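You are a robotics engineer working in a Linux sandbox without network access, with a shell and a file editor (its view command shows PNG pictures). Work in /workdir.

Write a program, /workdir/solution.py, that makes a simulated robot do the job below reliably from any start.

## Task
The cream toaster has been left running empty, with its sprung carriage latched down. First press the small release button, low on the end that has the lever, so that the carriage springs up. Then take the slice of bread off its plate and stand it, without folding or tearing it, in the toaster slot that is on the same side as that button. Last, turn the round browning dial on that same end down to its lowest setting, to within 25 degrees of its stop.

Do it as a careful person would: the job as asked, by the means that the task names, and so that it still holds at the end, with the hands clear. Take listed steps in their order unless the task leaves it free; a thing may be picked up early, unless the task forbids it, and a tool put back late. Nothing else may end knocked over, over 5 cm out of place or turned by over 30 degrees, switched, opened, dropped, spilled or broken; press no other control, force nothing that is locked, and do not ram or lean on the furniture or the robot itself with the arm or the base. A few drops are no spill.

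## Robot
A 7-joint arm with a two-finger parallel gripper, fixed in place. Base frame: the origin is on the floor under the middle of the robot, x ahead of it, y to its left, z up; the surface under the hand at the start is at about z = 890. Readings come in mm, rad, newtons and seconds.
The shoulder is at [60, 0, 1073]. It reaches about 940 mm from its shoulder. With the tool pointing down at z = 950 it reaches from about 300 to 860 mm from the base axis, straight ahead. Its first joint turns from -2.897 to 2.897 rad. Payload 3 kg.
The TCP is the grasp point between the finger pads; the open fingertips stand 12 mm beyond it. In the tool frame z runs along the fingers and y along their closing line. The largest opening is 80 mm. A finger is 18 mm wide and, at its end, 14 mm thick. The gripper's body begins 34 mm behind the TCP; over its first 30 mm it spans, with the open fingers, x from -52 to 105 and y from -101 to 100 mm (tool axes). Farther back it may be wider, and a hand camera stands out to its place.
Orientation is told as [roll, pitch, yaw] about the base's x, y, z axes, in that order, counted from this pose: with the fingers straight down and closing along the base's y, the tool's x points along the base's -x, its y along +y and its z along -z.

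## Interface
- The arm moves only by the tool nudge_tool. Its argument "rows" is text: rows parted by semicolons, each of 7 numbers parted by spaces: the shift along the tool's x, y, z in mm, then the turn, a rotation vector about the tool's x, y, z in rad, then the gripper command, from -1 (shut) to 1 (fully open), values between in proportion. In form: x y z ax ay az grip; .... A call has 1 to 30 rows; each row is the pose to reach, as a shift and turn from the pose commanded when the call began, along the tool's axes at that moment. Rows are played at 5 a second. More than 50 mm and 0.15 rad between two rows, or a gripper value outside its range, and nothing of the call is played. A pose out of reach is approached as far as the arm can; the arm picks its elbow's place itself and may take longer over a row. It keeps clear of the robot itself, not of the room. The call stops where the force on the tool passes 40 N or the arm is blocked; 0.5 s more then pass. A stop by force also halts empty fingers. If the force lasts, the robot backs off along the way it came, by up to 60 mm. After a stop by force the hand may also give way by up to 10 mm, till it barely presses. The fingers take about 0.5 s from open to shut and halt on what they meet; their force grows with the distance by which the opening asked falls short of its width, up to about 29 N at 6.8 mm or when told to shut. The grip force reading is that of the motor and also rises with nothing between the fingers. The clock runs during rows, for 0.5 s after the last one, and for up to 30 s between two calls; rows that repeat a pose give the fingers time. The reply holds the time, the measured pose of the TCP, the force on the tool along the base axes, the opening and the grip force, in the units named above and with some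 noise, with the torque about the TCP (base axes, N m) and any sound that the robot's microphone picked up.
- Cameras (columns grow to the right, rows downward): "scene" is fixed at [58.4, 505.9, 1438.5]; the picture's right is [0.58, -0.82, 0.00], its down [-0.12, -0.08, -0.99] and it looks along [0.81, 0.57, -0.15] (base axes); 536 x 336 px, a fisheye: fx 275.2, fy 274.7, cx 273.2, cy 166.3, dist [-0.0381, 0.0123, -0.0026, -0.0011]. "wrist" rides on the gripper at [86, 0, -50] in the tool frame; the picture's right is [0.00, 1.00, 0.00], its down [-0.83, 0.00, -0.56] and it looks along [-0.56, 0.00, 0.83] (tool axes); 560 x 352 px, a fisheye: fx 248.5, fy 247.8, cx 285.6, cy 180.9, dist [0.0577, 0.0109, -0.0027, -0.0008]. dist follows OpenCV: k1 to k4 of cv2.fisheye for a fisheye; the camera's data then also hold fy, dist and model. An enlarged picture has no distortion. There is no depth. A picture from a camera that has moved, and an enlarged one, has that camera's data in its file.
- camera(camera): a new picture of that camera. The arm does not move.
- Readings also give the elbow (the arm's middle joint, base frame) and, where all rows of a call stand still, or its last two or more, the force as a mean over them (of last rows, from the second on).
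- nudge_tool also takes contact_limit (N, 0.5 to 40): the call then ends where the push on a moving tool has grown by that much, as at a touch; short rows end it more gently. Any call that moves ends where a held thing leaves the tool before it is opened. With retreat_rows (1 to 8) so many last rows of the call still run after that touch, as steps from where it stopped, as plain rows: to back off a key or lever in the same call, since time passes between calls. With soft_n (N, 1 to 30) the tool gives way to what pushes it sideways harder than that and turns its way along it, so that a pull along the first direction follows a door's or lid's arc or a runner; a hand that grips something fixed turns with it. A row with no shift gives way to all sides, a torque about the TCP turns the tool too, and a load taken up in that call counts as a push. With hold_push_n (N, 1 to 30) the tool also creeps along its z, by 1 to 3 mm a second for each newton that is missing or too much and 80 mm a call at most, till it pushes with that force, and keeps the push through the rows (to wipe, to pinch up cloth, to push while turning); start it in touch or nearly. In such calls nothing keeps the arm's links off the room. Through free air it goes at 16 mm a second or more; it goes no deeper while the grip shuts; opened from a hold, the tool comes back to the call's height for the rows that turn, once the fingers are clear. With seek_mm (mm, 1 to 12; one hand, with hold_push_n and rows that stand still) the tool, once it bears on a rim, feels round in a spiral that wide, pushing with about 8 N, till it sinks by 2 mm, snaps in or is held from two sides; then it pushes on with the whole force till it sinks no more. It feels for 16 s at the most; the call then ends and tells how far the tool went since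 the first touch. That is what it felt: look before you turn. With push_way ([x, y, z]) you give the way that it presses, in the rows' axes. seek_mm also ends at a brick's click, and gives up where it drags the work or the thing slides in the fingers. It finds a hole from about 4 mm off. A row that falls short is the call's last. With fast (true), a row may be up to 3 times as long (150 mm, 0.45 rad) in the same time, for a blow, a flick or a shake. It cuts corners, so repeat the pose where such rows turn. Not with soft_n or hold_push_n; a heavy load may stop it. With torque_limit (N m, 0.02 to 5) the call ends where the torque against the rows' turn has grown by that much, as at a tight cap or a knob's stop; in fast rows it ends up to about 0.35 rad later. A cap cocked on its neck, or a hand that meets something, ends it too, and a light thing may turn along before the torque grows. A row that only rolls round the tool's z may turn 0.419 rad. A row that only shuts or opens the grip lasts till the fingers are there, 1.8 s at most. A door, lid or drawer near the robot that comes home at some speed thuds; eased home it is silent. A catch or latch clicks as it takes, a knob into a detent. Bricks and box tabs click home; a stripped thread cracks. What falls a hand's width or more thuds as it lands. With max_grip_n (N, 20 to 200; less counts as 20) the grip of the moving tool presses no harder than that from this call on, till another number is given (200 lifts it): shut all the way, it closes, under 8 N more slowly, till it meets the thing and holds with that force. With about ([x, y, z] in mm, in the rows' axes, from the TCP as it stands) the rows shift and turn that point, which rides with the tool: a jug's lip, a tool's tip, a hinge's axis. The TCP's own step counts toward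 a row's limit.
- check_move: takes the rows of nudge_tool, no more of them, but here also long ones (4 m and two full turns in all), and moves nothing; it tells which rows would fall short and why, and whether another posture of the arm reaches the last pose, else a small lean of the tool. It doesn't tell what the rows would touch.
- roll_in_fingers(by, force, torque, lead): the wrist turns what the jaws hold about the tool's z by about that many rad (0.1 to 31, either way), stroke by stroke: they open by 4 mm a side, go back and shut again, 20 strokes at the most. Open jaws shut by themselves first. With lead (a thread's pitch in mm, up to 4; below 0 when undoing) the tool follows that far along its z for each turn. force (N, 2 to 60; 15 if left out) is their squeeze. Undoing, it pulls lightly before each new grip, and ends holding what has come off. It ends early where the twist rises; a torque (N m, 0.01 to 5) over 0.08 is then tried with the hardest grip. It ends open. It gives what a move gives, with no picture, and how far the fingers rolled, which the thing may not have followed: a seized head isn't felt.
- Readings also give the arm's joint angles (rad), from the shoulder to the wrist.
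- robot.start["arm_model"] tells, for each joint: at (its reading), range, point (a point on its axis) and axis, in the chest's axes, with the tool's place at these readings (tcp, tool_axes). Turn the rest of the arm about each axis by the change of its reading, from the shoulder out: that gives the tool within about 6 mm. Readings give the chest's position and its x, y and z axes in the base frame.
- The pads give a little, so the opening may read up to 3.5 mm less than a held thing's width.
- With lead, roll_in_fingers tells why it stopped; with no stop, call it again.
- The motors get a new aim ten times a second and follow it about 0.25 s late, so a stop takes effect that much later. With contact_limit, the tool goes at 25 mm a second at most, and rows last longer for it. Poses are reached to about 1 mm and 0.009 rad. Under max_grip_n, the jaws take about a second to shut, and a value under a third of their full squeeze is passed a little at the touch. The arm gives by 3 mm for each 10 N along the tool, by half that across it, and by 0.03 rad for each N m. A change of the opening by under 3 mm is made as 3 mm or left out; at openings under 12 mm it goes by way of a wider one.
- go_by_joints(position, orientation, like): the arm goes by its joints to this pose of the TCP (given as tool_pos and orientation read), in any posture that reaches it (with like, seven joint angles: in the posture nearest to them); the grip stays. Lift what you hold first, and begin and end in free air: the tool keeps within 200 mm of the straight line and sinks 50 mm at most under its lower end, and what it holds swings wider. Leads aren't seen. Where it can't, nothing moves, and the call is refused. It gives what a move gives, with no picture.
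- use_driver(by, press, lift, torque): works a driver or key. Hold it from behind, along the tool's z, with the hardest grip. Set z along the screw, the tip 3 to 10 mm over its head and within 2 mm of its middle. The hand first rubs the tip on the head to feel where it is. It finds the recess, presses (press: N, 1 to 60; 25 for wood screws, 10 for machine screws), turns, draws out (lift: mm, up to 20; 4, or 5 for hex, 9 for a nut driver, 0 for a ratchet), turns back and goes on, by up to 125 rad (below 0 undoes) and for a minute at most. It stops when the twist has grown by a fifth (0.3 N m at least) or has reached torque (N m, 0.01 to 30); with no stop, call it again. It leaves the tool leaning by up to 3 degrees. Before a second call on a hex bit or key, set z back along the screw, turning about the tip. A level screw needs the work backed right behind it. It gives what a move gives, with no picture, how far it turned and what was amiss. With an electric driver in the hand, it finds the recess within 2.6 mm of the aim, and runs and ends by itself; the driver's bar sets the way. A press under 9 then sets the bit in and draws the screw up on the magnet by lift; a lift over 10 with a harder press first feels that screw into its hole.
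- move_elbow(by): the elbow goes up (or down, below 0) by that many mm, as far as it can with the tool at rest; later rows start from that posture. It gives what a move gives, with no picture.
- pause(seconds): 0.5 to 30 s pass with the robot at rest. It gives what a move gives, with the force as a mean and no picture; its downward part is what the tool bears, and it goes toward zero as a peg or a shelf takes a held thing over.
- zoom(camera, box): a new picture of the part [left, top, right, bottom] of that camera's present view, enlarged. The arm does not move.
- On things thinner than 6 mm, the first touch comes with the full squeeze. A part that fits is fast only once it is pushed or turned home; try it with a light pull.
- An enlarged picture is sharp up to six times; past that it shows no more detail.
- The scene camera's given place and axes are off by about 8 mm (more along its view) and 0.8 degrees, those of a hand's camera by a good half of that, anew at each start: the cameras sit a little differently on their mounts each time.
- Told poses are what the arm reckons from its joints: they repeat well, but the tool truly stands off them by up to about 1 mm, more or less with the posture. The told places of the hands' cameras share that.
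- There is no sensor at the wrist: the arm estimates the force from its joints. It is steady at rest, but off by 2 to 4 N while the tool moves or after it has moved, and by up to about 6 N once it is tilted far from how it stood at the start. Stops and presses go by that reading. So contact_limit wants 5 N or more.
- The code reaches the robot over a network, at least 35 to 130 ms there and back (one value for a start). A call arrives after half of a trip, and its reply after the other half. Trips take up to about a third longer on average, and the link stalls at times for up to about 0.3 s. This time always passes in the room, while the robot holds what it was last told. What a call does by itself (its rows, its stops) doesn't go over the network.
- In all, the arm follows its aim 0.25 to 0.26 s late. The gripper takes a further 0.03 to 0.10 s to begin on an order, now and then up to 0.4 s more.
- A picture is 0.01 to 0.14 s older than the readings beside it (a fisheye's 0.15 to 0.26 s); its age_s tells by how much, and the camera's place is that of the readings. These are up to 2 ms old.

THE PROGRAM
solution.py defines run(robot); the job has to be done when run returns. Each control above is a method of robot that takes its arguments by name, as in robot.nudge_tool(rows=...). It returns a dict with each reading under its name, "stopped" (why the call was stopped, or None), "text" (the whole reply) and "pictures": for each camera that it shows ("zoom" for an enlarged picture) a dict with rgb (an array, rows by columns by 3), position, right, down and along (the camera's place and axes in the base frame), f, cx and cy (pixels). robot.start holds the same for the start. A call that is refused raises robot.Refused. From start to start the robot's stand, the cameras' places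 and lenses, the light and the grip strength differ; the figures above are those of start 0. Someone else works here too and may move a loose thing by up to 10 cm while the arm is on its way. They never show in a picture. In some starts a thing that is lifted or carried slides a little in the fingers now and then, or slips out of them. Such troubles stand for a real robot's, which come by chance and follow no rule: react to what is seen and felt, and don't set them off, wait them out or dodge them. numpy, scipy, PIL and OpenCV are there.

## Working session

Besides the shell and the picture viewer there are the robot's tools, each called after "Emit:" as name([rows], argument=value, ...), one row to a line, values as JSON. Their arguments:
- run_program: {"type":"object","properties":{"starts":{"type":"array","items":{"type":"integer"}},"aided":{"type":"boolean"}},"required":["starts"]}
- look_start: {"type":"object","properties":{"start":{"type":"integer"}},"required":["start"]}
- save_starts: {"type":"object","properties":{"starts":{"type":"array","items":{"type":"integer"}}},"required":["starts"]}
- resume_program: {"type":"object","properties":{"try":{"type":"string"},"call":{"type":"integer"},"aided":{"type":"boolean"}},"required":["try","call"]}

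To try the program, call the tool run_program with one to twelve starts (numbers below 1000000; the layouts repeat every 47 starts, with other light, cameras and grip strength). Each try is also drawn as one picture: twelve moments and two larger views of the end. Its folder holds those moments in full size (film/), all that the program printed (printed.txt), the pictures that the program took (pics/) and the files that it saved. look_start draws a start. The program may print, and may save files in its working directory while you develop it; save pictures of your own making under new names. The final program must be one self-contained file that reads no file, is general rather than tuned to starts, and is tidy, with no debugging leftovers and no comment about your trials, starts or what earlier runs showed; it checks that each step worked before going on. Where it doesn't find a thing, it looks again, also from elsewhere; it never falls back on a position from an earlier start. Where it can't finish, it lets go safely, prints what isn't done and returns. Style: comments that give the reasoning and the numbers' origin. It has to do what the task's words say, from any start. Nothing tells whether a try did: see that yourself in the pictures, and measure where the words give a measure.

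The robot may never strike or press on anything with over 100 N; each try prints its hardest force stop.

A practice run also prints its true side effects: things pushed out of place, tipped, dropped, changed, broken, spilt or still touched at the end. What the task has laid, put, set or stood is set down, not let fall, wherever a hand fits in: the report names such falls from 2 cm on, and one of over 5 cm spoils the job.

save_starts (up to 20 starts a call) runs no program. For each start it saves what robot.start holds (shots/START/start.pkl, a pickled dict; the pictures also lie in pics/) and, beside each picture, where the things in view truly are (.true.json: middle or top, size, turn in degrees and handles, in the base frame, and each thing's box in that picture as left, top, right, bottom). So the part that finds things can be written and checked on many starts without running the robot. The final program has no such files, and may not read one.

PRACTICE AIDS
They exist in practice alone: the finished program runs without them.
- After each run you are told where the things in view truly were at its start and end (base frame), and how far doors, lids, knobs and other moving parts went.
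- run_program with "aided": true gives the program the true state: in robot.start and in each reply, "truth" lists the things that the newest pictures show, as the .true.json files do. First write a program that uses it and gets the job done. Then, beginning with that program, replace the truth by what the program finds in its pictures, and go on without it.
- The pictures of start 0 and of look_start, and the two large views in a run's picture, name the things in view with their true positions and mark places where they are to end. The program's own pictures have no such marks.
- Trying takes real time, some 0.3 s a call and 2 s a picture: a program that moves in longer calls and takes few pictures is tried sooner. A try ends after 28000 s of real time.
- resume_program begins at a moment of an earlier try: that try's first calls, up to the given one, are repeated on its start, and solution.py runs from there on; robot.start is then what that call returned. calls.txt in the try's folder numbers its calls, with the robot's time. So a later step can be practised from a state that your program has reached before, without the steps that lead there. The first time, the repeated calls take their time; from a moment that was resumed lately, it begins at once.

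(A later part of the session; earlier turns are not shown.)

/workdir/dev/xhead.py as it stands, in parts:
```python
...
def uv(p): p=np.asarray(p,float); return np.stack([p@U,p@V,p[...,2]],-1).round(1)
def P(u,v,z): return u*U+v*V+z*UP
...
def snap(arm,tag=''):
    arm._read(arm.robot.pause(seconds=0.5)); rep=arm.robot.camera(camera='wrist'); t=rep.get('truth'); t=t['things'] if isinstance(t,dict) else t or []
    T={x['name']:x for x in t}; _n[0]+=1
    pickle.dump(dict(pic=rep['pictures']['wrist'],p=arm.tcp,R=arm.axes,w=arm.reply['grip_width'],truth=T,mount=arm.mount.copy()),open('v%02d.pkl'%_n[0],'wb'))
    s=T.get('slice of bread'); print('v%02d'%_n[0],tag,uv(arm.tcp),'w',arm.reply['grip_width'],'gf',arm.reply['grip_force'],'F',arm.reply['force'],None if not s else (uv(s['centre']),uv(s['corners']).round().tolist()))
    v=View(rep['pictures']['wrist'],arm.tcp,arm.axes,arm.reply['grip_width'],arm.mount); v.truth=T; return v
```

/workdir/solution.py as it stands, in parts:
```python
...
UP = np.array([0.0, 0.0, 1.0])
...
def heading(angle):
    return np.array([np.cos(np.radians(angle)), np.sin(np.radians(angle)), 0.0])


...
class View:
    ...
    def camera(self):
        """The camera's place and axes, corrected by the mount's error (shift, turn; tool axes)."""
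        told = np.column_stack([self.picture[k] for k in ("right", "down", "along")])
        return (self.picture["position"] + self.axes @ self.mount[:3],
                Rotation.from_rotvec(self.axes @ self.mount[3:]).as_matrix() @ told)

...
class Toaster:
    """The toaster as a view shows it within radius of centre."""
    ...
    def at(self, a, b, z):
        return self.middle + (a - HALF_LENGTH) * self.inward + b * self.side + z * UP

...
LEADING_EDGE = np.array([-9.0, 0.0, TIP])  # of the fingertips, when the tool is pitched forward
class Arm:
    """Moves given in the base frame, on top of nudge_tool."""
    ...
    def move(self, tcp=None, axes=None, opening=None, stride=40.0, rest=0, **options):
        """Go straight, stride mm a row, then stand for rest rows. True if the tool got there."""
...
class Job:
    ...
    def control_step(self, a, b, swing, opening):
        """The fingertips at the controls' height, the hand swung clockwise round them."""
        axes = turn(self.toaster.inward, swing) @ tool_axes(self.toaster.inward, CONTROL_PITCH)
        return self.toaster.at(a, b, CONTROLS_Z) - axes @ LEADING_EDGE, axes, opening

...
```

```bash
cd /workdir && sed -n 660,980p solution.py
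```

```text
        inward, side = self.toaster.inward, self.toaster.side
        self.arm.rise(TOP + 70)
        for b in (0, 120, -120):
            self.arm.move(330 * inward + b * side + (TOP + 70) * UP, tool_axes(inward, 90), OPEN)
            front_edge = find_front_edge(self.arm.look(), self.toaster.yaw)
            if front_edge is not None:
                return front_edge
        raise Trouble("the slice is off its plate, and the worktop's edge can't be made out")

    # ---- step 1: the button

    def press_button(self, deeper):
        arm, toaster = self.arm, self.toaster

        def step(a):
            # The lever shoots up past a box on the back of the hand, 60 mm above the fingertips.
            # Going 4 mm off the button's middle and leaning away leaves over 10 mm between them.
            return self.control_step(a, BUTTON_B + 4, -10 * toaster.hand, 0)

        arm.move(*step(-28), stride=15, rest=2)
        # The button is home after 2 mm and would then shove the toaster, so the last stretch
        # goes by single millimetres until the carriage is heard or the push is felt.
        if arm.move(*step(-BUTTON_OUT - 4), stride=5, contact_limit=8):
            rest_force = np.array(arm.reply["force"])
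            for a in np.arange(-BUTTON_OUT - 3, 2.5 + deeper):
                arm.move(*step(a), rest=1)
                push = (rest_force - arm.reply["force"]) @ toaster.inward
                if "heard" in arm.reply["text"] or arm.reply["stopped"] or push > 12:
                    break
        arm.move(step(-50)[0] + 20 * UP, stride=20)
        arm.opening = OPEN

    def release_carriage(self):
        self.toaster = self.search(Toaster)
        self.calibrate_camera()
        for tries_left in range(4, -1, -1):
            view = self.face_controls()
            if self.toaster.carriage_is_up(view):
                return
            if tries_left and self.close_in(0) is not None:
                self.press_button(deeper=4 - tries_left)
        raise Trouble("the carriage stays down")

    # ---- step 2: the slice

    def awkwardness(self, middle, out):
        """Of a scoop that comes from the direction out. The arm scoops most easily across its own
        line of reach, from a little on the near side, and the hand needs 30 cm of room there."""
        crowded = min(self.toaster.clearance(middle + k * out) for k in (150, 300)) < 130
        return abs(np.degrees(np.arccos(np.clip(out @ unit(middle), -1, 1))) - 105) + 40 * crowded

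    def push_slice(self, seen, out, distance):
        """Cradle the rear corner between the open fingers and slide the slice along out."""
        arm, across, axes = self.arm, np.cross(UP, out), tool_axes(-out, 90)
        crust = np.linspace(seen.outline, np.roll(seen.outline, 1, axis=0), 20).reshape(-1, 3)
        crust -= seen.middle

        def meetings(offset):
            """Where each finger (18 mm wide, 40 to 54 mm off the hand's middle) meets the crust."""
            return [(crust[s * (crust @ across - offset) > 39] @ out).min() - 9 for s in (-1, 1)]

        # Both fingers should meet it at once, or the slice would turn.
        offset = min(np.arange(-10, 10.1, 0.5), key=lambda offset: np.ptp(meetings(offset)))
        first, last = min(meetings(offset)) - 8, np.mean(meetings(offset)) + 1 + distance

        def tcp_at(along):
            """The fingertips skim the plate's slope."""
            spot = seen.middle + along * out + offset * across
            feet = np.array([spot + x * out + y * across for x in (-9, 9) for y in (-54, 54)])
            floor = np.interp(apart(feet, seen.plate).max(), *PLATE_PROFILE)
            return spot + (max(floor + 1.5, 899) + TIP) * UP

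        arm.move(seen.middle + (first + 25) * out + (RIM + 90) * UP, axes, OPEN)
        now = Slice(arm.look(), seen.middle, MOVED)
        if not now.found or apart(now.middle, seen.middle) > 8:
            return
        if (arm.move(tcp_at(first) + 18 * UP, axes, stride=25)
                and arm.move(tcp_at(first), axes, stride=3, contact_limit=6)):
            way = np.linspace(first, last, int(last - first) // 4 + 2)
            arm.play([(tcp_at(along), axes, OPEN) for along in way], contact_limit=6)
            self.slice_near = seen.middle + distance * out
        arm.move(arm.tcp - 4 * out + 3 * UP)
        arm.move(arm.tcp + 40 * UP, stride=20)

    def drag_slice(self, seen):
        """Two fingertips, sunk 4 mm into the crumb (3 N), take the slice along in place and turn.
        It goes round the plate to the worktop's front edge and ends square to it."""
        arm, (on_edge, outward) = self.arm, self.front_edge
        along, detour, spot = np.cross(UP, outward), 0, np.zeros(3)
        if self.plate is not None:
            along *= np.sign((seen.middle - self.plate) @ along)
            detour = max(PLATE_RADIUS + 80 - (seen.middle - self.plate) @ along, 0)
            spot = 20 * unit(seen.middle - self.plate)     # the other end may lie on the rim
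        clear = seen.middle + detour * along
        goal = (on_edge @ outward - SUPPORT) * outward + max(clear @ along, ASIDE) * along
        spin = turn(UP, (bearing(outward) - seen.yaw + 45) % 90 - 45)
        # From the TCP the hand reaches 101 mm to both sides and 52 mm inward.
        if min(self.toaster.clearance(place + spot + k * along)
               for place in (seen.middle, clear) for k in (-50, 0, 50)) < 55:
            raise Trouble("the slice lies too near the toaster to be reached")
        axes = tool_axes(-outward, 90)
        spot = spot + (WORKTOP + THICKNESS - 4 + TIP) * UP
        arm.move(seen.middle + spot + 160 * UP, axes, 36)
        arm.move(seen.middle + spot + 35 * UP, axes, stride=25)
        if (arm.move(seen.middle + spot, axes, stride=4, contact_limit=10)
                and arm.move(clear + spot, axes, stride=5, contact_limit=10)
                and arm.move(goal + spin @ spot, spin @ axes, stride=5, contact_limit=10)):
            self.slice_near = goal
        arm.move(arm.tcp + 40 * UP, stride=10)

    def scoop_slice(self, scoop, plate=None):
        """Slip one finger under the overhanging corner, lift it and pinch it by its faces."""
        arm = self.arm
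        arm.move(scoop.step(-60, 130)[0], scoop.pitched(90), OPEN)
        if not arm.move(*scoop.step(-60, 90)):
            return
        if plate is not None:
            now = find_plate(arm.look(), plate, 24)
            if now is None or apart(now, plate) > 7:
                return
        if not (arm.move(*scoop.step(-57, 30), stride=20)
                and arm.move(*scoop.step(-50, 15), stride=4, contact_limit=8)
                and arm.move(*scoop.step(-4, 15), stride=5, contact_limit=8)):
            arm.move(arm.tcp - 50 * scoop.ahead + 10 * UP, stride=15)
            return
        arm.play(scoop.closing)
        for opening in (12, 9, 6, PINCH):      # closing in one go would overshoot
            arm.grip(opening)
        self.upper_jaw, pinched_at = scoop.upper_jaw, arm.tcp
        # Up and forward, so that the slice swings in under the hand without being dragged.
        for forward, up, pitch in ((30, 45, 65), (50, 115, 90)):
            arm.move(pinched_at + forward * scoop.ahead + up * UP, scoop.pitched(pitch), stride=15)

    def work_on_plate(self, seen):
        """Push the slice up the plate's slope until a corner stands out; scoop it once one does."""
        def cost(corner):
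            return (self.awkwardness(seen.middle, unit(corner - seen.middle))
                    - 0.5 * apart(corner, seen.plate))

        corner = min(seen.corners, key=cost)
        out = unit(corner - seen.middle)
        # The least overhang across the finger's width counts.
        overhang = min(past_circle(corner + k * np.cross(UP, out), out, seen.plate, PLATE_RADIUS)
                       for k in (-9, 0, 9))
        if overhang < OVERHANG - 8:
            self.push_slice(seen, out, OVERHANG - overhang)
        else:
            # A longer corner than this would reach the hand's body.
            foot = corner - min(overhang, OVERHANG + 4) * out + WORKTOP * UP
            self.scoop_slice(Scoop(foot, -out), seen.plate)

    def work_on_worktop(self, seen):
        """Drag a slice that is off its plate to the front edge; scoop it once it is there."""
        if self.front_edge is None:
            self.front_edge = self.sight_front_edge()
            return
        on_edge, outward = self.front_edge
        # Of the two front corners, the one further from the base leaves the arm more room.
        corner = max(sorted(seen.corners, key=outward.dot)[2:], key=np.linalg.norm)
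        out = unit(corner - seen.middle)
        if ((on_edge - seen.middle) @ outward > SUPPORT + 8 or abs(out @ outward - 0.7) > 0.15
                or abs(seen.middle @ np.cross(UP, outward)) < ASIDE - 15):
            self.drag_slice(seen)
        else:
            # Coming in at 45 degrees, the finger's flank meets the edge 9 mm before its middle.
            overhang = (corner - on_edge) @ outward / (out @ outward) - 9
            self.scoop_slice(Scoop(corner - overhang * out + (WORKTOP - 32) * UP, -out))

    def take_slice(self):
        """The slice is wider than the jaws open, so it has to be taken by its faces, at a corner
        that stands out over an edge. Each round looks afresh and does the next thing for that."""
        for _ in range(10):
            seen = self.sight_slice()
            if seen.on_plate:
                self.work_on_plate(seen)
            else:
                self.work_on_worktop(seen)
            if self.arm.holds_slice():
                return
        raise Trouble("the slice can't be picked up")

    def insert_slice(self):
        """Carry the slice over and stand it on the carriage, unless it is lost or won't go in."""
        arm = self.arm
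        side = np.copysign(130, (arm.tcp - self.toaster.middle) @ self.toaster.side)
        arm.rise(TOP + 70)
        self.sight_toaster(side)
        for dodge in (0, 4, -4, 0):
            if not arm.holds_slice():
                return
            # At this pitch the camera clears the toaster's top, and the slice hangs 25 degrees off
            # upright with its middle 26 mm ahead of the TCP. It will roll back onto its edge, so
            # it goes in 6 mm past the slot's middle. It stays bent some 3 mm toward the finger
            # that lifted it.
            axes = tool_axes(self.toaster.inward, 52)
            slot = self.toaster.at(HALF_LENGTH - 20, SLOT_B, 0)
            slot = slot + (3 + dodge) * self.upper_jaw * axes[:, 1]
            above = slot + (TOP + 155) * UP
            arm.move(above - 150 * self.toaster.inward, axes, stride=25)     # in line with the slot
            arm.move(above, axes, stride=25)
            view = arm.look()
            hanging = held_slice(view)
            if hanging is None:
                return
            if not self.toaster.seems_unmoved(view):
                before = self.toaster
                self.sight_toaster(side)
                if apart(self.toaster.middle, before.middle) > 4:
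                    continue
                arm.move(above, axes, stride=25)
            # The further the slice has slid out of the jaws, the further out its next corner shows.
            hang = np.clip(110 + 2.4 * (hanging[0] - 76.5), 105, 140)
            arm.move(slot + (TOP + hang + 8) * UP, axes, stride=15)
            arm.move(slot + (TOP + hang - 22) * UP, axes, stride=6)
            # A corner that has missed the slot has bent or swung the slice by now.
            entered = held_slice(arm.look())
            if entered is not None and np.abs(entered - hanging).max() < 6:
                arm.move(slot + (CARRIAGE + hang + 2) * UP, axes, stride=6, rest=1)
                arm.move(opening=34, rest=3)
                arm.move(arm.tcp - 50 * axes[:, 2], stride=12)
                return
            arm.move(above, axes, stride=15)

    def lay_back(self):
        """Lay the held slice on its plate, or else before the toaster: the scoop, run backwards."""
        arm = self.arm
        place = self.toaster.at(-130, 0, 0) if self.plate is None else self.plate
        arm.rise(HIGH)
        arm.move(place + HIGH * UP, tool_axes(unit(place), 90))
        plate = find_plate(arm.look(), place, MOVED)
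        self.slice_near = place = place if plate is None else plate
        out = min(map(heading, range(0, 360, 15)), key=lambda out: self.awkwardness(place, out))
        scoop = Scoop(place + PLATE_RADIUS * out + WORKTOP * UP, -out)
        # The lowest corner, 120 mm from the TCP, lands in the middle, and the hand arcs round it.
        for back, up, pitch in ((-25, 220, 90), (-25, 145, 90), (5, 125, 90), (40, 112, 75),
                                (75, 88, 58)):
            arm.move(place + back * out + (WORKTOP + up) * UP, scoop.pitched(pitch), stride=15)
        arm.move(*scoop.closing[-1][:2], stride=10)
        arm.play(scoop.closing[::-1] + [scoop.step(-back, 15) for back in (4, 15, 30, 45)])
        arm.move(*scoop.step(-57, 40))

    def slice_is_in(self):
        """Look at the slot from one side, and from the other as well before doubting it."""
        self.arm.rise(HIGH - 30)
        self.arm.opening = OPEN
        return any(slice_stands(self.view_from(50, -170 * s, HIGH - 30, 70, 55 * s), self.toaster)
                   for s in (1, -1))

    def load_slice(self):
        for _ in range(4):
            self.take_slice()
            self.insert_slice()
            if self.arm.holds_slice():
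                self.lay_back()                # a new grip may suit the slot better
            elif self.slice_is_in():
                return
        raise Trouble("the slice doesn't go into the slot")

    # ---- step 3: the dial

    def turn_dial(self, angle):
        """Take the dial (22 mm wide) by its sides and turn it anticlockwise by angle."""
        arm = self.arm

        def step(swing, gap, opening):
            return self.control_step(-gap, DIAL_B, swing, opening)

        # The hand's ends come near the worktop beyond 18 degrees either way, so it takes several
        # strokes. They add up to the angle read, so the stop isn't forced.
        strokes = int(np.ceil(angle / 36))
        swings = np.linspace(1, -1, 10) * angle / strokes / 2
        arm.move(*step(swings[0], 25, 40), stride=15)
        if arm.move(*step(swings[0], 3, 40), stride=4, contact_limit=8):
            for stroke in range(strokes):
                if stroke:
                    arm.play([step(swing, 3, 40) for swing in swings[-2::-1]])
                arm.grip(18)
                arm.play([step(swing, 3, 18) for swing in swings[1:]], torque_limit=0.6)
                arm.grip(40)
        arm.move(*step(0, 30, 40), stride=10)
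        arm.opening = OPEN

    def turn_dial_down(self):
        self.sight_toaster()
        for tries_left in range(4, -1, -1):
            self.face_controls()
            view = self.close_in(DIAL_B)
            angle = None if view is None else self.toaster.nearby(view).dial_angle(view)
            # The mark is read to about 4 degrees, so this is well within the 25 asked for.
            if angle is not None and angle < 12:
                return
            if angle is not None and tries_left:
                self.turn_dial(angle)
        raise Trouble("the dial doesn't come down to its stop")

    # ---- the end

    def withdraw(self):
        """Put down what is still held and take the hand clear of everything."""
        arm = self.arm
        if arm.holds_slice():
            self.lay_back()
        if self.toaster is not None and self.toaster.clearance(arm.tcp) < 100 and arm.tcp[2] < TOP:
            arm.move(arm.tcp - 70 * self.toaster.inward + 40 * UP)       # out from under the lever
        arm.rise(TOP + 100)


def run(robot):
    job = Job(robot)
    steps = [("release the carriage", job.release_carriage),
             ("stand the slice in the slot", job.load_slice),
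             ("turn the dial down", job.turn_dial_down)]
    for done, (_, step) in enumerate(steps):
        try:
            step()
        except (Trouble, robot.Refused) as trouble:
            print(f"Not done: {', '.join(name for name, _ in steps[done:])} ({trouble}).")
            break
    job.withdraw()
```

```bash
cd /workdir && ls runs | tail -30 && grep -n -i "pop" runs/053_start61234/calls.txt | head; sed -n 20,42p runs/053_start61234/calls.txt | cut -c1-420; ls runs/053_start61234
```

```text
047_start21
048_start19
049_start36
050_start21
051_start19
051_start21
052_start39
052_start40
052_start41
052_start42
052_start43
052_start44
052_start45
052_start46
052_start5117
052_start61234
052_start770021
052_start999983
053_start101
053_start123457
053_start13579
053_start2345
053_start250001
053_start333333
053_start44
053_start480007
053_start61234
053_start654321
053_start86420
053_start888888
20 35.1 s pause
21 35.3 s camera
22 37.2 s nudge_tool
23 38.3 s pause
24 38.4 s camera
25 40.1 s nudge_tool
26 41.5 s nudge_tool
27 42.5 s nudge_tool
28 43.5 s nudge_tool
29 44.6 s nudge_tool
30 45.6 s nudge_tool
31 46.6 s nudge_tool
32 47.8 s nudge_tool
33 49.2 s nudge_tool
34 50.3 s pause
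35 50.4 s camera
36 52.4 s nudge_tool
37 53.8 s nudge_tool
38 54.9 s pause
39 55.1 s camera
40 58.0 s nudge_tool
41 59.1 s pause
42 59.2 s camera
calls.txt
film
film.png
log.txt
pics
printed.txt
solution.py
v01.pkl
v02.pkl
v03.pkl
v04.pkl
v05.pkl
v06.pkl
v07.pkl
v08.pkl
v09.pkl
v10.pkl
v11.pkl
v12.pkl
v13.pkl
v14.pkl
v15.pkl
v16.pkl
v17.pkl
v18.pkl
v19.pkl
v20.pkl
v21.pkl
v22.pkl
v23.pkl
```

```bash
cd /workdir && cat dev/hook.py dev/stage.sh dev/xhead.py dev/off.py | head -190
```

```text
# ---- DEV ONLY
import pickle, functools
np.set_printoptions(precision=1, suppress=True, linewidth=200)
_U=unit([1,1,0]); _V=unit([-1,1,0]); _S=dict(n=0,truth={},t=0)
def _uv(p): p=np.asarray(p,float); return np.array([p@_U,p@_V,p[2]]).round(1).tolist()
_log=open('log.txt','w')
def _p(*a): print('%.0f'%_S['t'],*a,file=_log,flush=True)
_read=Arm._read
def _r(s,rep):
    _read(s,rep); _S['t']=rep['time']
    h=[l for l in rep['text'].split('\n') if 'heard' in l]
    if h or rep['stopped']: _p('  !',h,rep['stopped'],_uv(s.tcp),'w',rep['grip_width'],'gf',rep['grip_force'])
Arm._read=_r
_look=Arm.look
def _l(s):
    v=_look(s); _S['n']+=1; n='v%02d'%_S['n']
    pickle.dump(dict(pic=v.picture,p=s.tcp,R=s.axes,w=s.reply['grip_width'],truth=dict(_S['truth']),mount=s.mount.copy()),open(n+'.pkl','wb'))
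    _p(n,_uv(s.tcp),'w',s.reply['grip_width'],'gf',s.reply['grip_force'],'q',np.round(s.reply['joint angles'],1).tolist()); return v
Arm.look=_l
_at=Arm.is_at
def _a(s,tcp,axes):
    r=_at(s,tcp,axes)
    if not r: _p('  SHORT',_uv(tcp),_uv(s.tcp),'%.2f'%Rotation.from_matrix(s.axes.T@axes).magnitude(),np.round(s.reply['joint angles'],1).tolist())
    return r
Arm.is_at=_a
def _wrap(owner,name,fmt):
    f=getattr(owner,name) if owner else globals()[name]
    def g(*a,**k):
        r=f(*a,**k); _p('   ',name if name!='__init__' else owner.__name__,fmt(r,*a)); return r
    setattr(owner,name,g) if owner else globals().__setitem__(name,g)
def _tr(n,k): t=_S['truth'].get(n); return _uv(t[k]) if t else ''
_wrap(Toaster,'__init__',lambda r,s,*a:'face %s yaw %.1f hand %d merit %.1f c %.2f %s'%(_uv(s.at(0,-30,0))[:2],s.yaw,s.hand,s.merit,s.contrast,_tr('toaster browning dial','pivot')))
_wrap(Slice,'__init__',lambda r,s,*a:'q %.2f %s yaw %.0f plate %s %s %s'%(s.quality,_uv(s.middle),s.yaw%360,None if not s.on_plate else _uv(s.plate)[:2],_tr('slice of bread','centre'),_tr('side plate','centre')))
_wrap(None,'calibrate',lambda r,v,c,m:'%s %s'%(m[:3],m[3:]*1000))
def _hs(r,v):
    t=_S['truth'].get('slice of bread')
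    return '%s %s'%(r,'' if not t else [((np.array(c)-v.tcp)@v.axes).round().tolist() for c in t['corners']+[t['centre']]])
_wrap(None,'held_slice',_hs)
_wrap(None,'slice_stands',lambda r,*a:'%s %s'%(r,_tr('slice of bread','centre')))
_wrap(Toaster,'carriage_is_up',lambda r,*a:r)
_wrap(Toaster,'dial_angle',lambda r,*a:'%s %s'%(r,_S['truth'].get('toaster browning dial',{}).get('now','')))
for _n in ('push_slice','scoop_slice','insert_slice','drag_slice','lay_back'): _wrap(Job,_n,lambda r,s,*a:'done %s %s w %s gf %s'%(r,[np.round(x,2) for x in a[1:] if x is not None],s.arm.reply['grip_width'],s.arm.reply['grip_force']))
_wrap(None,'find_front_edge',lambda r,*a:None if r is None else (_uv(r[0]),_uv(r[1]*100)))
class _Rb:
    def __init__(s,r): s._r=r
    def __getattr__(s,n): return getattr(s._r,n)
    def camera(s,**k):
        rep=s._r.camera(**k); t=rep.get('truth')
        for x in (t['things'] if isinstance(t,dict) else t or []): _S['truth'][x['name']]=x
        return rep
_run=run
def run(robot): _run(_Rb(robot))
#!/bin/bash
cd /workdir; cat src/*.py dev/hook.py > solution.py; cat $1 >> solution.py
cat >> solution.py <<'X'
def P(u,v,z): return u*_U+v*_V+z*UP
def run(robot):
    rb=_Rb(robot); arm=Arm(rb); stage(arm); rb.start=robot.pause(seconds=1); _p('--- staged'); _run(rb)
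X
import pickle
np.set_printoptions(precision=1, suppress=True, linewidth=200)
U=unit([1,1,0]); V=unit([-1,1,0])
def uv(p): p=np.asarray(p,float); return np.stack([p@U,p@V,p[...,2]],-1).round(1)
def P(u,v,z): return u*U+v*V+z*UP
_n=[0]
def snap(arm,tag=''):
    arm._read(arm.robot.pause(seconds=0.5)); rep=arm.robot.camera(camera='wrist'); t=rep.get('truth'); t=t['things'] if isinstance(t,dict) else t or []
    T={x['name']:x for x in t}; _n[0]+=1
    pickle.dump(dict(pic=rep['pictures']['wrist'],p=arm.tcp,R=arm.axes,w=arm.reply['grip_width'],truth=T,mount=arm.mount.copy()),open('v%02d.pkl'%_n[0],'wb'))
    s=T.get('slice of bread'); print('v%02d'%_n[0],tag,uv(arm.tcp),'w',arm.reply['grip_width'],'gf',arm.reply['grip_force'],'F',arm.reply['force'],None if not s else (uv(s['centre']),uv(s['corners']).round().tolist()))
    v=View(rep['pictures']['wrist'],arm.tcp,arm.axes,arm.reply['grip_width'],arm.mount); v.truth=T; return v
import glob,pickle,time,sys
src=''.join(open(f).read() for f in sorted(glob.glob('/workdir/src/*.py')))
exec(compile(src,'src','exec'))
np.set_printoptions(precision=2,suppress=True,linewidth=200)
U=unit([1,1,0]); V=unit([-1,1,0])
def uvz(p): p=np.asarray(p,float); return np.stack([p@U,p@V,p[...,2]],-1)
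def load(run,n,mount):
    d=pickle.load(open(f'/workdir/runs/{run}/{n}.pkl','rb')); v=View(d['pic'],d['p'],d['R'],d.get('w',80),mount); v.truth=d['truth']; return v
def rgbat(v,pts):
    px=v.pixels(pts).astype(np.float32); return cv2.remap(v.picture['rgb'],px,None,cv2.INTER_LINEAR)
def show(ims,cols,name='a',gamma=.7):
    h=max(i.shape[0] for i in ims); w=max(i.shape[1] for i in ims); S=np.zeros((h*((len(ims)+cols-1)//cols),w*cols,3),np.uint8)
    for k,i in enumerate(ims):
        if i.ndim==2: i=np.dstack([i]*3)
        S[h*(k//cols):h*(k//cols)+i.shape[0],w*(k%cols):w*(k%cols)+i.shape[1]]=i
    cv2.imwrite(f'/workdir/view/{name}.png',(255*(S[:,:,::-1]/255.)**gamma).astype(np.uint8))
def lv(run,n):
    d=pickle.load(open(f'/workdir/runs/{run}/v{int(n):02d}.pkl','rb')); v=View(d['pic'],d['p'],d['R'],d['w'],d['mount']); v.truth=d['truth']; return v
```

```bash
cd /workdir && sed -n 1,40p runs/053_start61234/log.txt | cut -c1-330; grep -n "dial_angle" runs/053_*/log.txt | cut -c1-120
```

```text
5 v01 [263.4, 273.6, 1260.4] w 79.9 gf 0.1 q [1.3, -0.8, 0.3, 2.3, 0.2, 1.2, -0.1]
5     Toaster face [627.2, 231.3] yaw 45.0 hand -1 merit 6.7 c 0.23 
12 v02 [373.0, 73.6, 1259.5] w 79.9 gf 0.0 q [1.0, -0.8, 0.1, 2.4, 0.0, 1.3, 0.1]
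12     Toaster face [620.4, 114.9] yaw 45.1 hand 1 merit 22.1 c 0.54 
19 v03 [529.3, 143.5, 1261.6] w 79.9 gf 0.1 q [0.9, -0.3, 0.2, 1.9, -0.0, 1.2, 0.4]
19     Toaster face [618.7, 116.4] yaw 45.3 hand 1 merit 17.4 c 0.45 
24 v04 [469.4, 235.7, 1179.0] w 79.9 gf 0.1 q [0.9, -0.2, 0.5, 2.0, 0.0, 1.3, 1.3]
28 v05 [468.0, 55.2, 1178.8] w 79.9 gf 0.0 q [1.0, -0.4, -0.0, 2.3, 0.0, 1.2, -0.6]
32 v06 [468.7, 145.9, 1090.7] w 79.9 gf 0.1 q [0.9, -0.5, 0.4, 2.6, -0.0, 0.6, 0.5]
32     calibrate [-2.4 -1.4  4.9] [-11.4   1.5  -6.9]
32     Toaster face [619.0, 119.9] yaw 46.2 hand 1 merit 18.3 c 0.81 
35 v07 [488.8, 147.4, 1029.7] w 79.9 gf 0.1 q [0.7, -0.3, 0.5, 2.7, -0.2, 0.3, 0.6]
35     Toaster face [619.5, 119.5] yaw 46.5 hand 1 merit 19.4 c 0.84 
35     carriage_is_up False
38 v08 [563.4, 148.8, 957.9] w 79.9 gf 0.2 q [-0.0, 0.2, 1.1, 2.4, -1.7, 0.3, 1.8]
38     Toaster face [620.4, 119.5] yaw 46.5 hand 1 merit 15.7 c 0.81 
47   ! ['heard: pop, click'] stopped in row 2: the force on the tool passed its limit at 40 N (the readings are from after the stop); the commanded pose is now the measured one [599.2, 184.1, 932.1] w 0.0 gf 0.1
50 v09 [488.3, 146.2, 1030.3] w 79.9 gf 0.0 q [0.7, -0.3, 0.5, 2.7, -0.2, 0.3, 0.6]
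50     Toaster face [618.5, 116.8] yaw 46.2 hand 1 merit 19.5 c 0.85 
50     carriage_is_up True
55 v10 [364.0, 108.3, 1260.1] w 79.9 gf 0.1 q [1.1, -0.8, 0.1, 2.4, 0.1, 1.3, 0.1]
55     Slice q 0.68 [479.1, -139.5, 0.0] yaw 57 plate [480.8, -141.2]  
59 v11 [468.9, -136.3, 1069.4] w 79.9 gf 0.1 q [0.7, -0.3, -0.1, 2.4, -0.1, 1.0, 0.1]
59     Slice q 0.85 [479.9, -140.2, 0.0] yaw 57 plate [480.6, -140.2]  
63 v12 [496.2, -119.2, 999.8] w 79.9 gf 0.0 q [0.8, -0.2, -0.2, 2.5, -0.0, 0.9, -1.0]
63     Slice q 0.85 [480.6, -141.0, 0.0] yaw 57 plate [480.5, -138.5]  
74     push_slice done None [array([ 0.1, -1. ,  0. ]), np.float64(68.36)] w 79.9 gf 0.1
79 v13 [428.9, -190.4, 1069.9] w 79.9 gf 0.0 q [0.6, -0.4, -0.2, 2.5, -0.1, 1.0, 0.1]
79     Slice q 0.83 [436.0, -188.8, 0.0] yaw 57 plate [481.1, -139.5]  
84 v14 [389.3, -249.5, 1017.8] w 79.9 gf 0.0 q [0.7, -0.4, -0.8, 2.6, 0.7, 1.1, -0.6]
101     scoop_slice done None [array([438.8, 241.5,   0. ])] w 3.8 gf 3.5
106 v15 [531.5, 14.8, 1258.9] w 3.8 gf 3.7 q [0.9, -0.4, 0.0, 2.0, -0.0, 1.2, 0.1]
106     Toaster face [617.0, 117.6] yaw 45.6 hand 1 merit 21.1 c 0.52 
111 v16 [731.8, 179.8, 1235.3] w 3.8 gf 3.5 q [0.8, 0.2, 0.3, 1.6, -0.4, 0.7, 0.6]
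111     held_slice [74.  -2.3] 
111     Toaster face [617.2, 117.4] yaw 45.6 hand 1 merit 5.9 c 0.47 
115 v17 [731.1, 180.2, 1163.0] w 3.8 gf 2.8 q [0.8, 0.2, 0.3, 1.8, -0.5, 0.6, 0.6]
115     held_slice [73.5 -2. ] 
121     insert_slice done None [] w 33.7 gf 0.1
126 v18 [668.4, -22.3, 1229.5] w 79.9 gf 0.0 q [0.6, 0.1, 0.2, 1.6, 0.3, 1.3, -1.1]
runs/053_start101/log.txt:50:133     dial_angle 102.0 
runs/053_start101/log.txt:58:166     dial_angle -2.0 
runs/053_start123457/log.txt:47:129     dial_angle 102.0 
runs/053_start123457/log.txt:55:162     dial_angle -2.0 
runs/053_start13579/log.txt:47:125     dial_angle 100.0 
runs/053_start13579/log.txt:55:158     dial_angle 0.0 
runs/053_start2345/log.txt:47:128     dial_angle 98.0 
runs/053_start2345/log.txt:55:157     dial_angle -2.0 
runs/053_start250001/log.txt:53:144     dial_angle 98.0 
runs/053_start250001/log.txt:61:175     dial_angle 12.0 
runs/053_start250001/log.txt:67:191     dial_angle 10.0 
runs/053_start333333/log.txt:52:132     dial_angle 90.0 
runs/053_start333333/log.txt:59:161     dial_angle 20.0 
runs/053_start333333/log.txt:66:175     dial_angle 4.0 
runs/053_start44/log.txt:47:130     dial_angle 100.0 
runs/053_start44/log.txt:55:162     dial_angle 0.0 
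runs/053_start480007/log.txt:47:130     dial_angle 100.0 
runs/053_start480007/log.txt:55:162     dial_angle 0.0 
runs/053_start61234/log.txt:49:136     dial_angle 98.0 
runs/053_start61234/log.txt:57:169     dial_angle 0.0 
runs/053_start654321/log.txt:47:122     dial_angle 98.0 
runs/053_start654321/log.txt:55:151     dial_angle 2.0 
runs/053_start86420/log.txt:47:126     dial_angle 100.0 
runs/053_start86420/log.txt:55:156     dial_angle 0.0 
runs/053_start888888/log.txt:48:124     dial_angle 100.0 
runs/053_start888888/log.txt:56:155     dial_angle -2.0 
```

```bash
cd /workdir && cp solution.py /tmp/clean_v4.py && cat src/*.py dev/xhead.py > solution.py && cat >> solution.py <<'X'
def run(robot):
    arm=Arm(robot); arm.opening=0
    print(robot.start['text'])
    inward=heading(46.5)
    p0=arm.tcp.copy(); R=arm.axes.copy()
    for k in range(1,4):
        arm.move(p0+k*inward,R,0,rest=1)
        print(k,uv(arm.tcp),arm.reply['text'])
        if 'heard' in arm.reply['text']: break
    robot.camera(camera='scene')
    snap(arm)
X
python -m py_compile solution.py && rm -rf __pycache__
```

```text
(no output)
```

Emit:
resume_program(try="053_start61234", call=31)

```text
start 61234: the program ran to its end; ended at 51 s after 6 calls; force stops 1, the hardest at 40 N; side effects: toaster cancel is still touched; picture: runs/054_start61234/film.png
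truly, at the start (base frame, mm): slice of bread middle [438.0, 240.0, 903.0]; toaster browning dial middle [347.0, 517.0, 928.0], turned to 100.0 degrees (shut 0.0, open 250.0); dish paste tub middle [28.0, 665.0, 908.0], turned -45.0 degrees
truly, at the end (base frame, mm): slice of bread middle [438.0, 240.0, 903.0]; left toaster slot top [406.0, 656.0, 1010.0], turned 46.0 degrees; toaster browning dial middle [349.0, 515.0, 928.0], turned to 100.0 degrees (shut 0.0, open 250.0); toaster lever middle [404.0, 614.0, 1016.0], slid to -0.0 (shut 0.0, open 76.0); toaster middle [426.0, 637.0, 985.0], turned -44.0 degrees; kettle switch middle [255.0, 782.0, 928.0], turned to 0.0 degrees (shut 0.0, open 14.0); dish paste tub middle [28.0, 665.0, 908.0], turned -45.0 degrees; kettle middle [306.0, 867.0, 1004.0], turned -45.0 degrees; kettle base middle [284.0, 890.0, 901.0], turned -45.0 degrees; side plate middle [438.0, 241.0, 900.0], turned -45.0 degrees; still water bottle middle [686.0, 516.0, 996.0], turned -45.0 degrees; ham sandwich middle [653.0, 350.0, 916.0]; sandwich pack cover middle [651.0, 348.0, 939.0], turned -51.0 degrees; sandwich pack middle [654.0, 350.0, 894.0], turned -51.0 degrees; lid middle [686.0, 516.0, 1100.0], turned -45.0 degrees
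truly, parts that move: toaster browning dial turns from 0 (shut) to 250 (open) degrees: 100 at the start, 100 to 100 on the way, 100 at the end; toaster lever slides from 0 (shut) to 76 (open) mm: 75.2 at the start, -0 to 75.4 on the way, -0 at the end; kettle lid turns from 0 (shut) to 82 (open) degrees: -0 at the start, -0 to -0 on the way, -0 at the end; kettle switch turns from 0 (shut) to 14 (open) degrees: 0 at the start, 0 to 0 on the way, 0 at the end
time: 46.6
tool_pos: [293.4, 553.6, 932.2]
orientation: [-0.223, -0.686, 0.954]
force: [-2.3, 0.0, 1.1]
wrist_torque: [-0.08, -0.29, 0.07]
grip_width: 0.0
grip_force: 0.1
joint angles: [0.229, 0.435, 0.997, 2.224, -1.691, 0.646, 1.642]
elbow: [214.2, 106.9, 1340.8]
joints allow a turn about the tool's z of: [0.349, -5.236]
chest position: [-0.2, -0.2, 1073.1]
chest axes: [[1.0, 0.0, 0.0003], [0.0, 1.0, 0.0002], [-0.0003, -0.0002, 1.0]]
heard: pop, click
stops so far: 1, the hardest at 40 N
stopped in row 2: the force on the tool passed its limit at 40 N (the readings are from after the stop); the commanded pose is now the measured one
1 [599.8 183.6 931.5] time: 47.6
tool_pos: [294.3, 554.0, 931.5]
orientation: [-0.222, -0.686, 0.955]
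force: [-3.3, -1.2, -1.0]
wrist_torque: [0.01, -0.24, 0.13]
grip_width: 0.1
grip_force: 0.1
joint angles: [0.227, 0.436, 0.995, 2.224, -1.693, 0.644, 1.642]
elbow: [214.1, 107.1, 1340.1]
joints allow a turn about the tool's z of: [0.349, -5.236]
chest position: [0.0, -0.0, 1073.1]
chest axes: [[1.0, 0.0, 0.0001], [0.0, 1.0, 0.0], [-0.0001, 0.0, 1.0]]
stops so far: 1, the hardest at 40 N
2 [600.  183.6 931.6] time: 48.6
tool_pos: [294.4, 554.1, 931.6]
orientation: [-0.22, -0.683, 0.953]
force: [-4.5, -3.9, -3.0]
wrist_torque: [0.03, -0.21, 0.12]
grip_width: 0.1
grip_force: 0.3
joint angles: [0.227, 0.436, 0.995, 2.222, -1.688, 0.644, 1.637]
elbow: [214.1, 107.1, 1340.1]
joints allow a turn about the tool's z of: [0.349, -5.236]
chest position: [0.0, -0.1, 1073.1]
chest axes: [[1.0, 0.0, 0.0001], [0.0, 1.0, 0.0001], [-0.0001, -0.0001, 1.0]]
stops so far: 1, the hardest at 40 N
3 [600.2 183.8 931.5] time: 49.6
tool_pos: [294.4, 554.4, 931.5]
orientation: [-0.229, -0.688, 0.955]
force: [-6.3, -9.7, -2.5]
wrist_torque: [-0.02, -0.14, 0.03]
grip_width: 0.1
grip_force: 0.8
joint angles: [0.234, 0.438, 0.993, 2.222, -1.693, 0.651, 1.644]
elbow: [214.0, 108.1, 1339.8]
joints allow a turn about the tool's z of: [0.349, -5.236]
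chest position: [-0.1, -0.2, 1073.1]
chest axes: [[1.0, 0.0, 0.0002], [0.0, 1.0, 0.0002], [-0.0002, -0.0002, 1.0]]
stops so far: 1, the hardest at 40 N
v01  [600.2 183.8 931.5] w 0.1 gf 1.1 F [-6.4, -9.7, -2.5] None
```

```bash
cd /workdir && cat > /tmp/mkpop.sh <<'E'
#!/bin/bash
cd /workdir; cat src/*.py dev/xhead.py > solution.py; cat >> solution.py <<X
def run(robot):
    job=Job(robot); arm=job.arm; arm.opening=0
    T=Toaster.__new__(Toaster); T.hand=1; T.yaw=46.5; T.inward=heading(46.5); T.side=heading(136.5)
    T.middle=P(619.5,119.5,0)+30*T.side+135*T.inward; job.toaster=T
    def rel(): 
        e=arm.tcp+arm.axes@LEADING_EDGE-T.at(0,0,0); return np.array([e@T.inward,e@T.side,e[2]]).round(1)
    def say(tag): print(tag,rel(),'F',arm.reply['force'],'M',arm.reply['wrist_torque'],[l for l in arm.reply['text'].split('\n') if 'heard' in l],arm.reply['stopped'],arm.reply['time'])
    say('start')
    def step(a,b=34,swing=-10,dz=0):
        t,R,o=job.control_step(a,b,swing,0); return t+dz*UP,R,o
$1
X
python -m py_compile solution.py && rm -rf __pycache__
E
chmod +x /tmp/mkpop.sh; /tmp/mkpop.sh "    for a in (-3,-2,-1):
        arm.move(*step(a),rest=1); say(a)
        if 'heard' in arm.reply['text']: break
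    arm.move(step(-50)[0]+20*UP,stride=20); say('back')"
```

```text
(no output)
```

Emit:
resume_program(try="053_start61234", call=30)

```text
start 61234: the program ran to its end; ended at 48 s after 2 calls; force stops 1, the hardest at 40 N; side effects: none; picture: runs/055_start61234/film.png
truly, at the start (base frame, mm): slice of bread middle [438.0, 240.0, 903.0]; toaster browning dial middle [347.0, 517.0, 928.0], turned to 100.0 degrees (shut 0.0, open 250.0); dish paste tub middle [28.0, 665.0, 908.0], turned -45.0 degrees
truly, at the end (base frame, mm): toaster cancel button middle [309.0, 560.0, 928.0], slid to -0.0 (shut 0.0, open 2.0); slice of bread middle [438.0, 240.0, 903.0]; left toaster slot top [406.0, 656.0, 1010.0], turned 46.0 degrees; toaster browning dial middle [349.0, 515.0, 928.0], turned to 100.0 degrees (shut 0.0, open 250.0); toaster lever middle [404.0, 614.0, 1016.0], slid to -0.0 (shut 0.0, open 76.0); toaster middle [426.0, 637.0, 985.0], turned -44.0 degrees; kettle switch middle [255.0, 782.0, 928.0], turned to 0.0 degrees (shut 0.0, open 14.0); dish paste tub middle [28.0, 665.0, 908.0], turned -45.0 degrees; side plate middle [438.0, 241.0, 900.0], turned -45.0 degrees; kettle middle [306.0, 867.0, 1004.0], turned -45.0 degrees; kettle base middle [284.0, 890.0, 901.0], turned -45.0 degrees; kettle lid middle [287.0, 888.0, 1105.0], turned to -0.0 degrees (shut 0.0, open 82.0); still water bottle middle [686.0, 516.0, 996.0], turned -45.0 degrees; sandwich pack cover middle [651.0, 348.0, 939.0], turned -51.0 degrees; ham sandwich middle [653.0, 350.0, 916.0]; sandwich pack middle [654.0, 350.0, 894.0], turned -51.0 degrees
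truly, parts that move: toaster browning dial turns from 0 (shut) to 250 (open) degrees: 100 at the start, 100 to 100 on the way, 100 at the end; toaster lever slides from 0 (shut) to 76 (open) mm: 75.2 at the start, -0 to 75.4 on the way, -0 at the end; kettle lid turns from 0 (shut) to 82 (open) degrees: -0 at the start, -0 to -0 on the way, -0 at the end; kettle switch turns from 0 (shut) to 14 (open) degrees: 0 at the start, 0 to 0 on the way, 0 at the end; toaster cancel button slides from 0 (shut) to 2 (open) mm: -0 at the start, -0 to -0 on the way, -0 at the end
start [ -4.8  33.5 927.9] F [1.3, 0.7, -0.1] M [-0.09, -0.08, 0.04] [] None 45.6
-3 [ -3.9  34.3 928.7] F [-2.3, 0.0, 1.1] M [-0.08, -0.29, 0.07] ['heard: pop, click'] stopped in row 2: the force on the tool passed its limit at 40 N (the readings are from after the stop); the commanded pose is now the measured one 46.6
back [-49.   32.5 947.9] F [1.7, -0.5, 0.3] M [-0.02, 0.01, 0.16] [] None 47.8
```

```bash
cd /workdir && ls runs | grep -E "^04[0-6]"; for d in runs/046_*; do echo $d; awk '/^def run\(robot\)/{c++} c>=2' $d/solution.py | head -70; head -30 $d/printed.txt | cut -c1-200; break; done
```

```text
040_start29
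041_start29
042_start29
043_start29
044_start29
045_start29
046_start29
runs/046_start29
def run(robot):
    arm=Arm(robot)
    def truth():
        t=robot.camera(camera='wrist')['truth']; t=t['things'] if isinstance(t,dict) else t
        return {x['name']:x for x in t}
    I=heading(45); S=heading(135); F=np.array([460.7,602.3,0])-135*I
    def pose(a,b,z,p=50,yaw=0,sw=0):
        R=turn(I,sw)@tool_axes(heading(45+yaw),p)
        return F+a*I+b*S+z*UP-R@LEADING_EDGE,R,0
    piv0=None
    for (b,p,yaw,sw,z) in [(round(32.5+1.5*np.random.rand(),1),50,round(2*np.random.rand(),1),sw,round(929+np.random.rand(),1)) for k in range(45) for sw in (0,-10)]:
        arm.move(*pose(-50,b,950,p,yaw,sw),rest=1)
        T=truth(); piv=np.array(T['toaster browning dial']['pivot'])
        if piv0 is None: piv0=piv; F0=F.copy()
        F=F0+level(piv-piv0)
        arm.move(*pose(-28,b,z,p,yaw,sw),stride=15,rest=2)
        arm.move(*pose(-9,b,z,p,yaw,sw),stride=5,contact_limit=8)
        f0=np.array(arm.reply['force'])
        for a in np.arange(-8,1):
            arm.move(*pose(a,b,z,p,yaw,sw),rest=1)
            if 'heard' in arm.reply['text'] or arm.reply['stopped']: break
        h=[l for l in arm.reply['text'].split('\n') if 'heard' in l]
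        df=arm.reply['force']-f0
        if arm.reply['stopped'] or not h or abs(df).max()>5: print((b,p,yaw,sw,z),'a',a,h,(arm.reply['stopped'] or '')[17:70],'df',np.round([df@I,df@S,df[2]],1),'shift',np.round([(F-F0)@I,(F-F0)@S],1))
        arm.move(*pose(-60,b,950,p,yaw,sw),stride=20)
        arm.move(*pose(-70,0,1085))
        T=truth(); lv=T.get('toaster lever',{}).get('now')
        if lv is None or lv>5: print('   lever',lv)
        arm.move(*pose(-8,0,1085)); arm.move(*pose(-8,0,1062),stride=10)
        arm.move(*pose(-8,0,984),stride=6,rest=1)
        if arm.reply['stopped']: print('   latch?',arm.reply['force'],arm.reply['stopped'],arm.tcp[2])
        arm.move(*pose(-8,0,1010),stride=10); arm.move(*pose(-70,0,1010))
   latch? [1.6, 1.1, 4.1] stopped in row 14: the force on the tool passed its limit at 40 N (the readings are from after the stop); the commanded pose is now the measured one 993.4
   latch? [1.1, 0.6, 2.4] stopped in row 15: the force on the tool passed its limit at 40 N (the readings are from after the stop); the commanded pose is now the measured one 993.5
   latch? [0.7, 0.5, 0.5] stopped in row 14: the force on the tool passed its limit at 40 N (the readings are from after the stop); the commanded pose is now the measured one 993.5
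   latch? [1.5, 1.5, 0.7] stopped in row 14: the force on the tool passed its limit at 40 N (the readings are from after the stop); the commanded pose is now the measured one 993.3
   latch? [1.1, -1.1, 1.6] stopped in row 14: the force on the tool passed its limit at 40 N (the readings are from after the stop); the commanded pose is now the measured one 993.3
```

```bash
cd /workdir && for d in runs/04[3-5]_*; do echo $d; awk '/^def run\(robot\)/{c++} c>=2' $d/solution.py | grep -E "for \(b|for b|for \(" | cut -c1-400; grep -v "latch?" $d/printed.txt | head -30 | cut -c1-160; done
```

```text
runs/043_start29
-43.4 31.6 [0.9, -1.8, 0.2] [] None
-22.0 32.2 [-0.2, -1.1, 0.8] [] None
-21.6 31.4 [0.3, -0.2, 0.7] [] None
-20.6 31.0 [1.0, -0.1, 0.9] [] None
-19.4 31.9 [2.0, 0.1, 0.8] [] None
-18.8 31.6 [1.6, 0.1, 0.9] [] None
-17.7 32.0 [1.3, -0.1, 0.4] [] None
-17.0 30.9 [0.1, -0.9, 0.8] [] None
-15.8 32.3 [-1.2, -1.1, 1.2] ['heard: pop, click'] None
-64.4 31.1 [0.6, 0.8, 0.1] [] None
runs/044_start29
-17.7 32.6 933.2 [-0.003, -0.695, 0.811] [0.8, 0.6, 0.0] [0.02, 0.33, -0.09] [] None
-17.2 32.3 933.2 [-0.003, -0.695, 0.811] [-0.9, 0.6, -0.1] [0.03, 0.33, -0.06] [] None
-15.6 32.8 933.8 [-0.005, -0.695, 0.811] [-1.9, -1.0, 0.8] [0.11, 0.2, -0.03] ['heard: click, pop'] None
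runs/045_start29
    for (b,p,yaw,sw,z) in [(33,50,1.5,0,929),(33,50,1.5,0,929),(30,50,0,0,929),(27,50,0,0,929),(24,50,0,0,929),(33,50,4,0,929),(33,52,0,0,929)]:
(33, 50, 1.5, 0, 929) a -2 ['heard: pop, click']  df [0.6 0.3 0.6] shift [0. 0.]
(33, 50, 1.5, 0, 929) a -1 ['heard: pop, click']  df [-2.4  0.1 -1.5] shift [0. 0.]
(30, 50, 0, 0, 929) a -1 ['heard: pop, click']  df [-3.5  1.8 -1.6] shift [0. 0.]
(27, 50, 0, 0, 929) a -2 ['heard: pop, click']  df [-4.  -1.3  2.7] shift [0. 0.]
(24, 50, 0, 0, 929) a -1 ['heard: pop, click']  df [-2.6 -0.4  3.7] shift [0. 0.]
   lever 75.4
(33, 50, 4, 0, 929) a -3 ['heard: click, pop']  df [ 1.3  0.7 -0.6] shift [0. 0.]
(33, 52, 0, 0, 929) a -1 ['heard: pop, click']  df [-1.6  0.1 -0.8] shift [0. 0.]
```

```bash
cd /workdir && /tmp/mkpop.sh "    def truth():
        t=robot.camera(camera='wrist')['truth']; t=t['things'] if isinstance(t,dict) else t
        return {x['name']:x for x in t}
    rng=np.random.default_rng(1); M0=T.middle.copy(); piv0=None
    for k in range(36):
        arm.move(*step(-50,34,0,22),rest=1)
        tr=truth(); piv=np.array(tr['toaster browning dial']['pivot'])
        if piv0 is None: piv0=piv; print(uv(piv),tr.get('toaster cancel button'))
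        T.middle=M0+level(piv-piv0)
        j=rng.uniform(-1,1,3)*[.5,.6,.6]*(k>0)
        st=lambda a: step(a+j[0],34+j[1],-10,j[2])
        arm.move(*st(-28),stride=15,rest=2); arm.move(*st(-8),stride=5,contact_limit=8)
        for a in np.arange(-7,1):
            arm.move(*st(a),rest=1)
            if 'heard' in arm.reply['text'] or arm.reply['stopped']: break
        print(k,j.round(1),a,rel(),'shift',uv(T.middle-M0)[:2],'STOP' if arm.reply['stopped'] else '',arm.reply['force'])
        arm.move(*step(-60,34,0,22),stride=20); arm.move(*step(-70,0,0,157))
        arm.move(*step(-8,0,0,157)); arm.move(*step(-8,0,0,134),stride=10)
        arm.move(*step(-8,0,0,66),stride=6,rest=1); arm.move(*step(-8,0,0,63),stride=1,rest=1,contact_limit=8)
        arm.move(*step(-8,0,0,82),stride=10); arm.move(*step(-70,0,0,82))"
```

```text
(no output)
```

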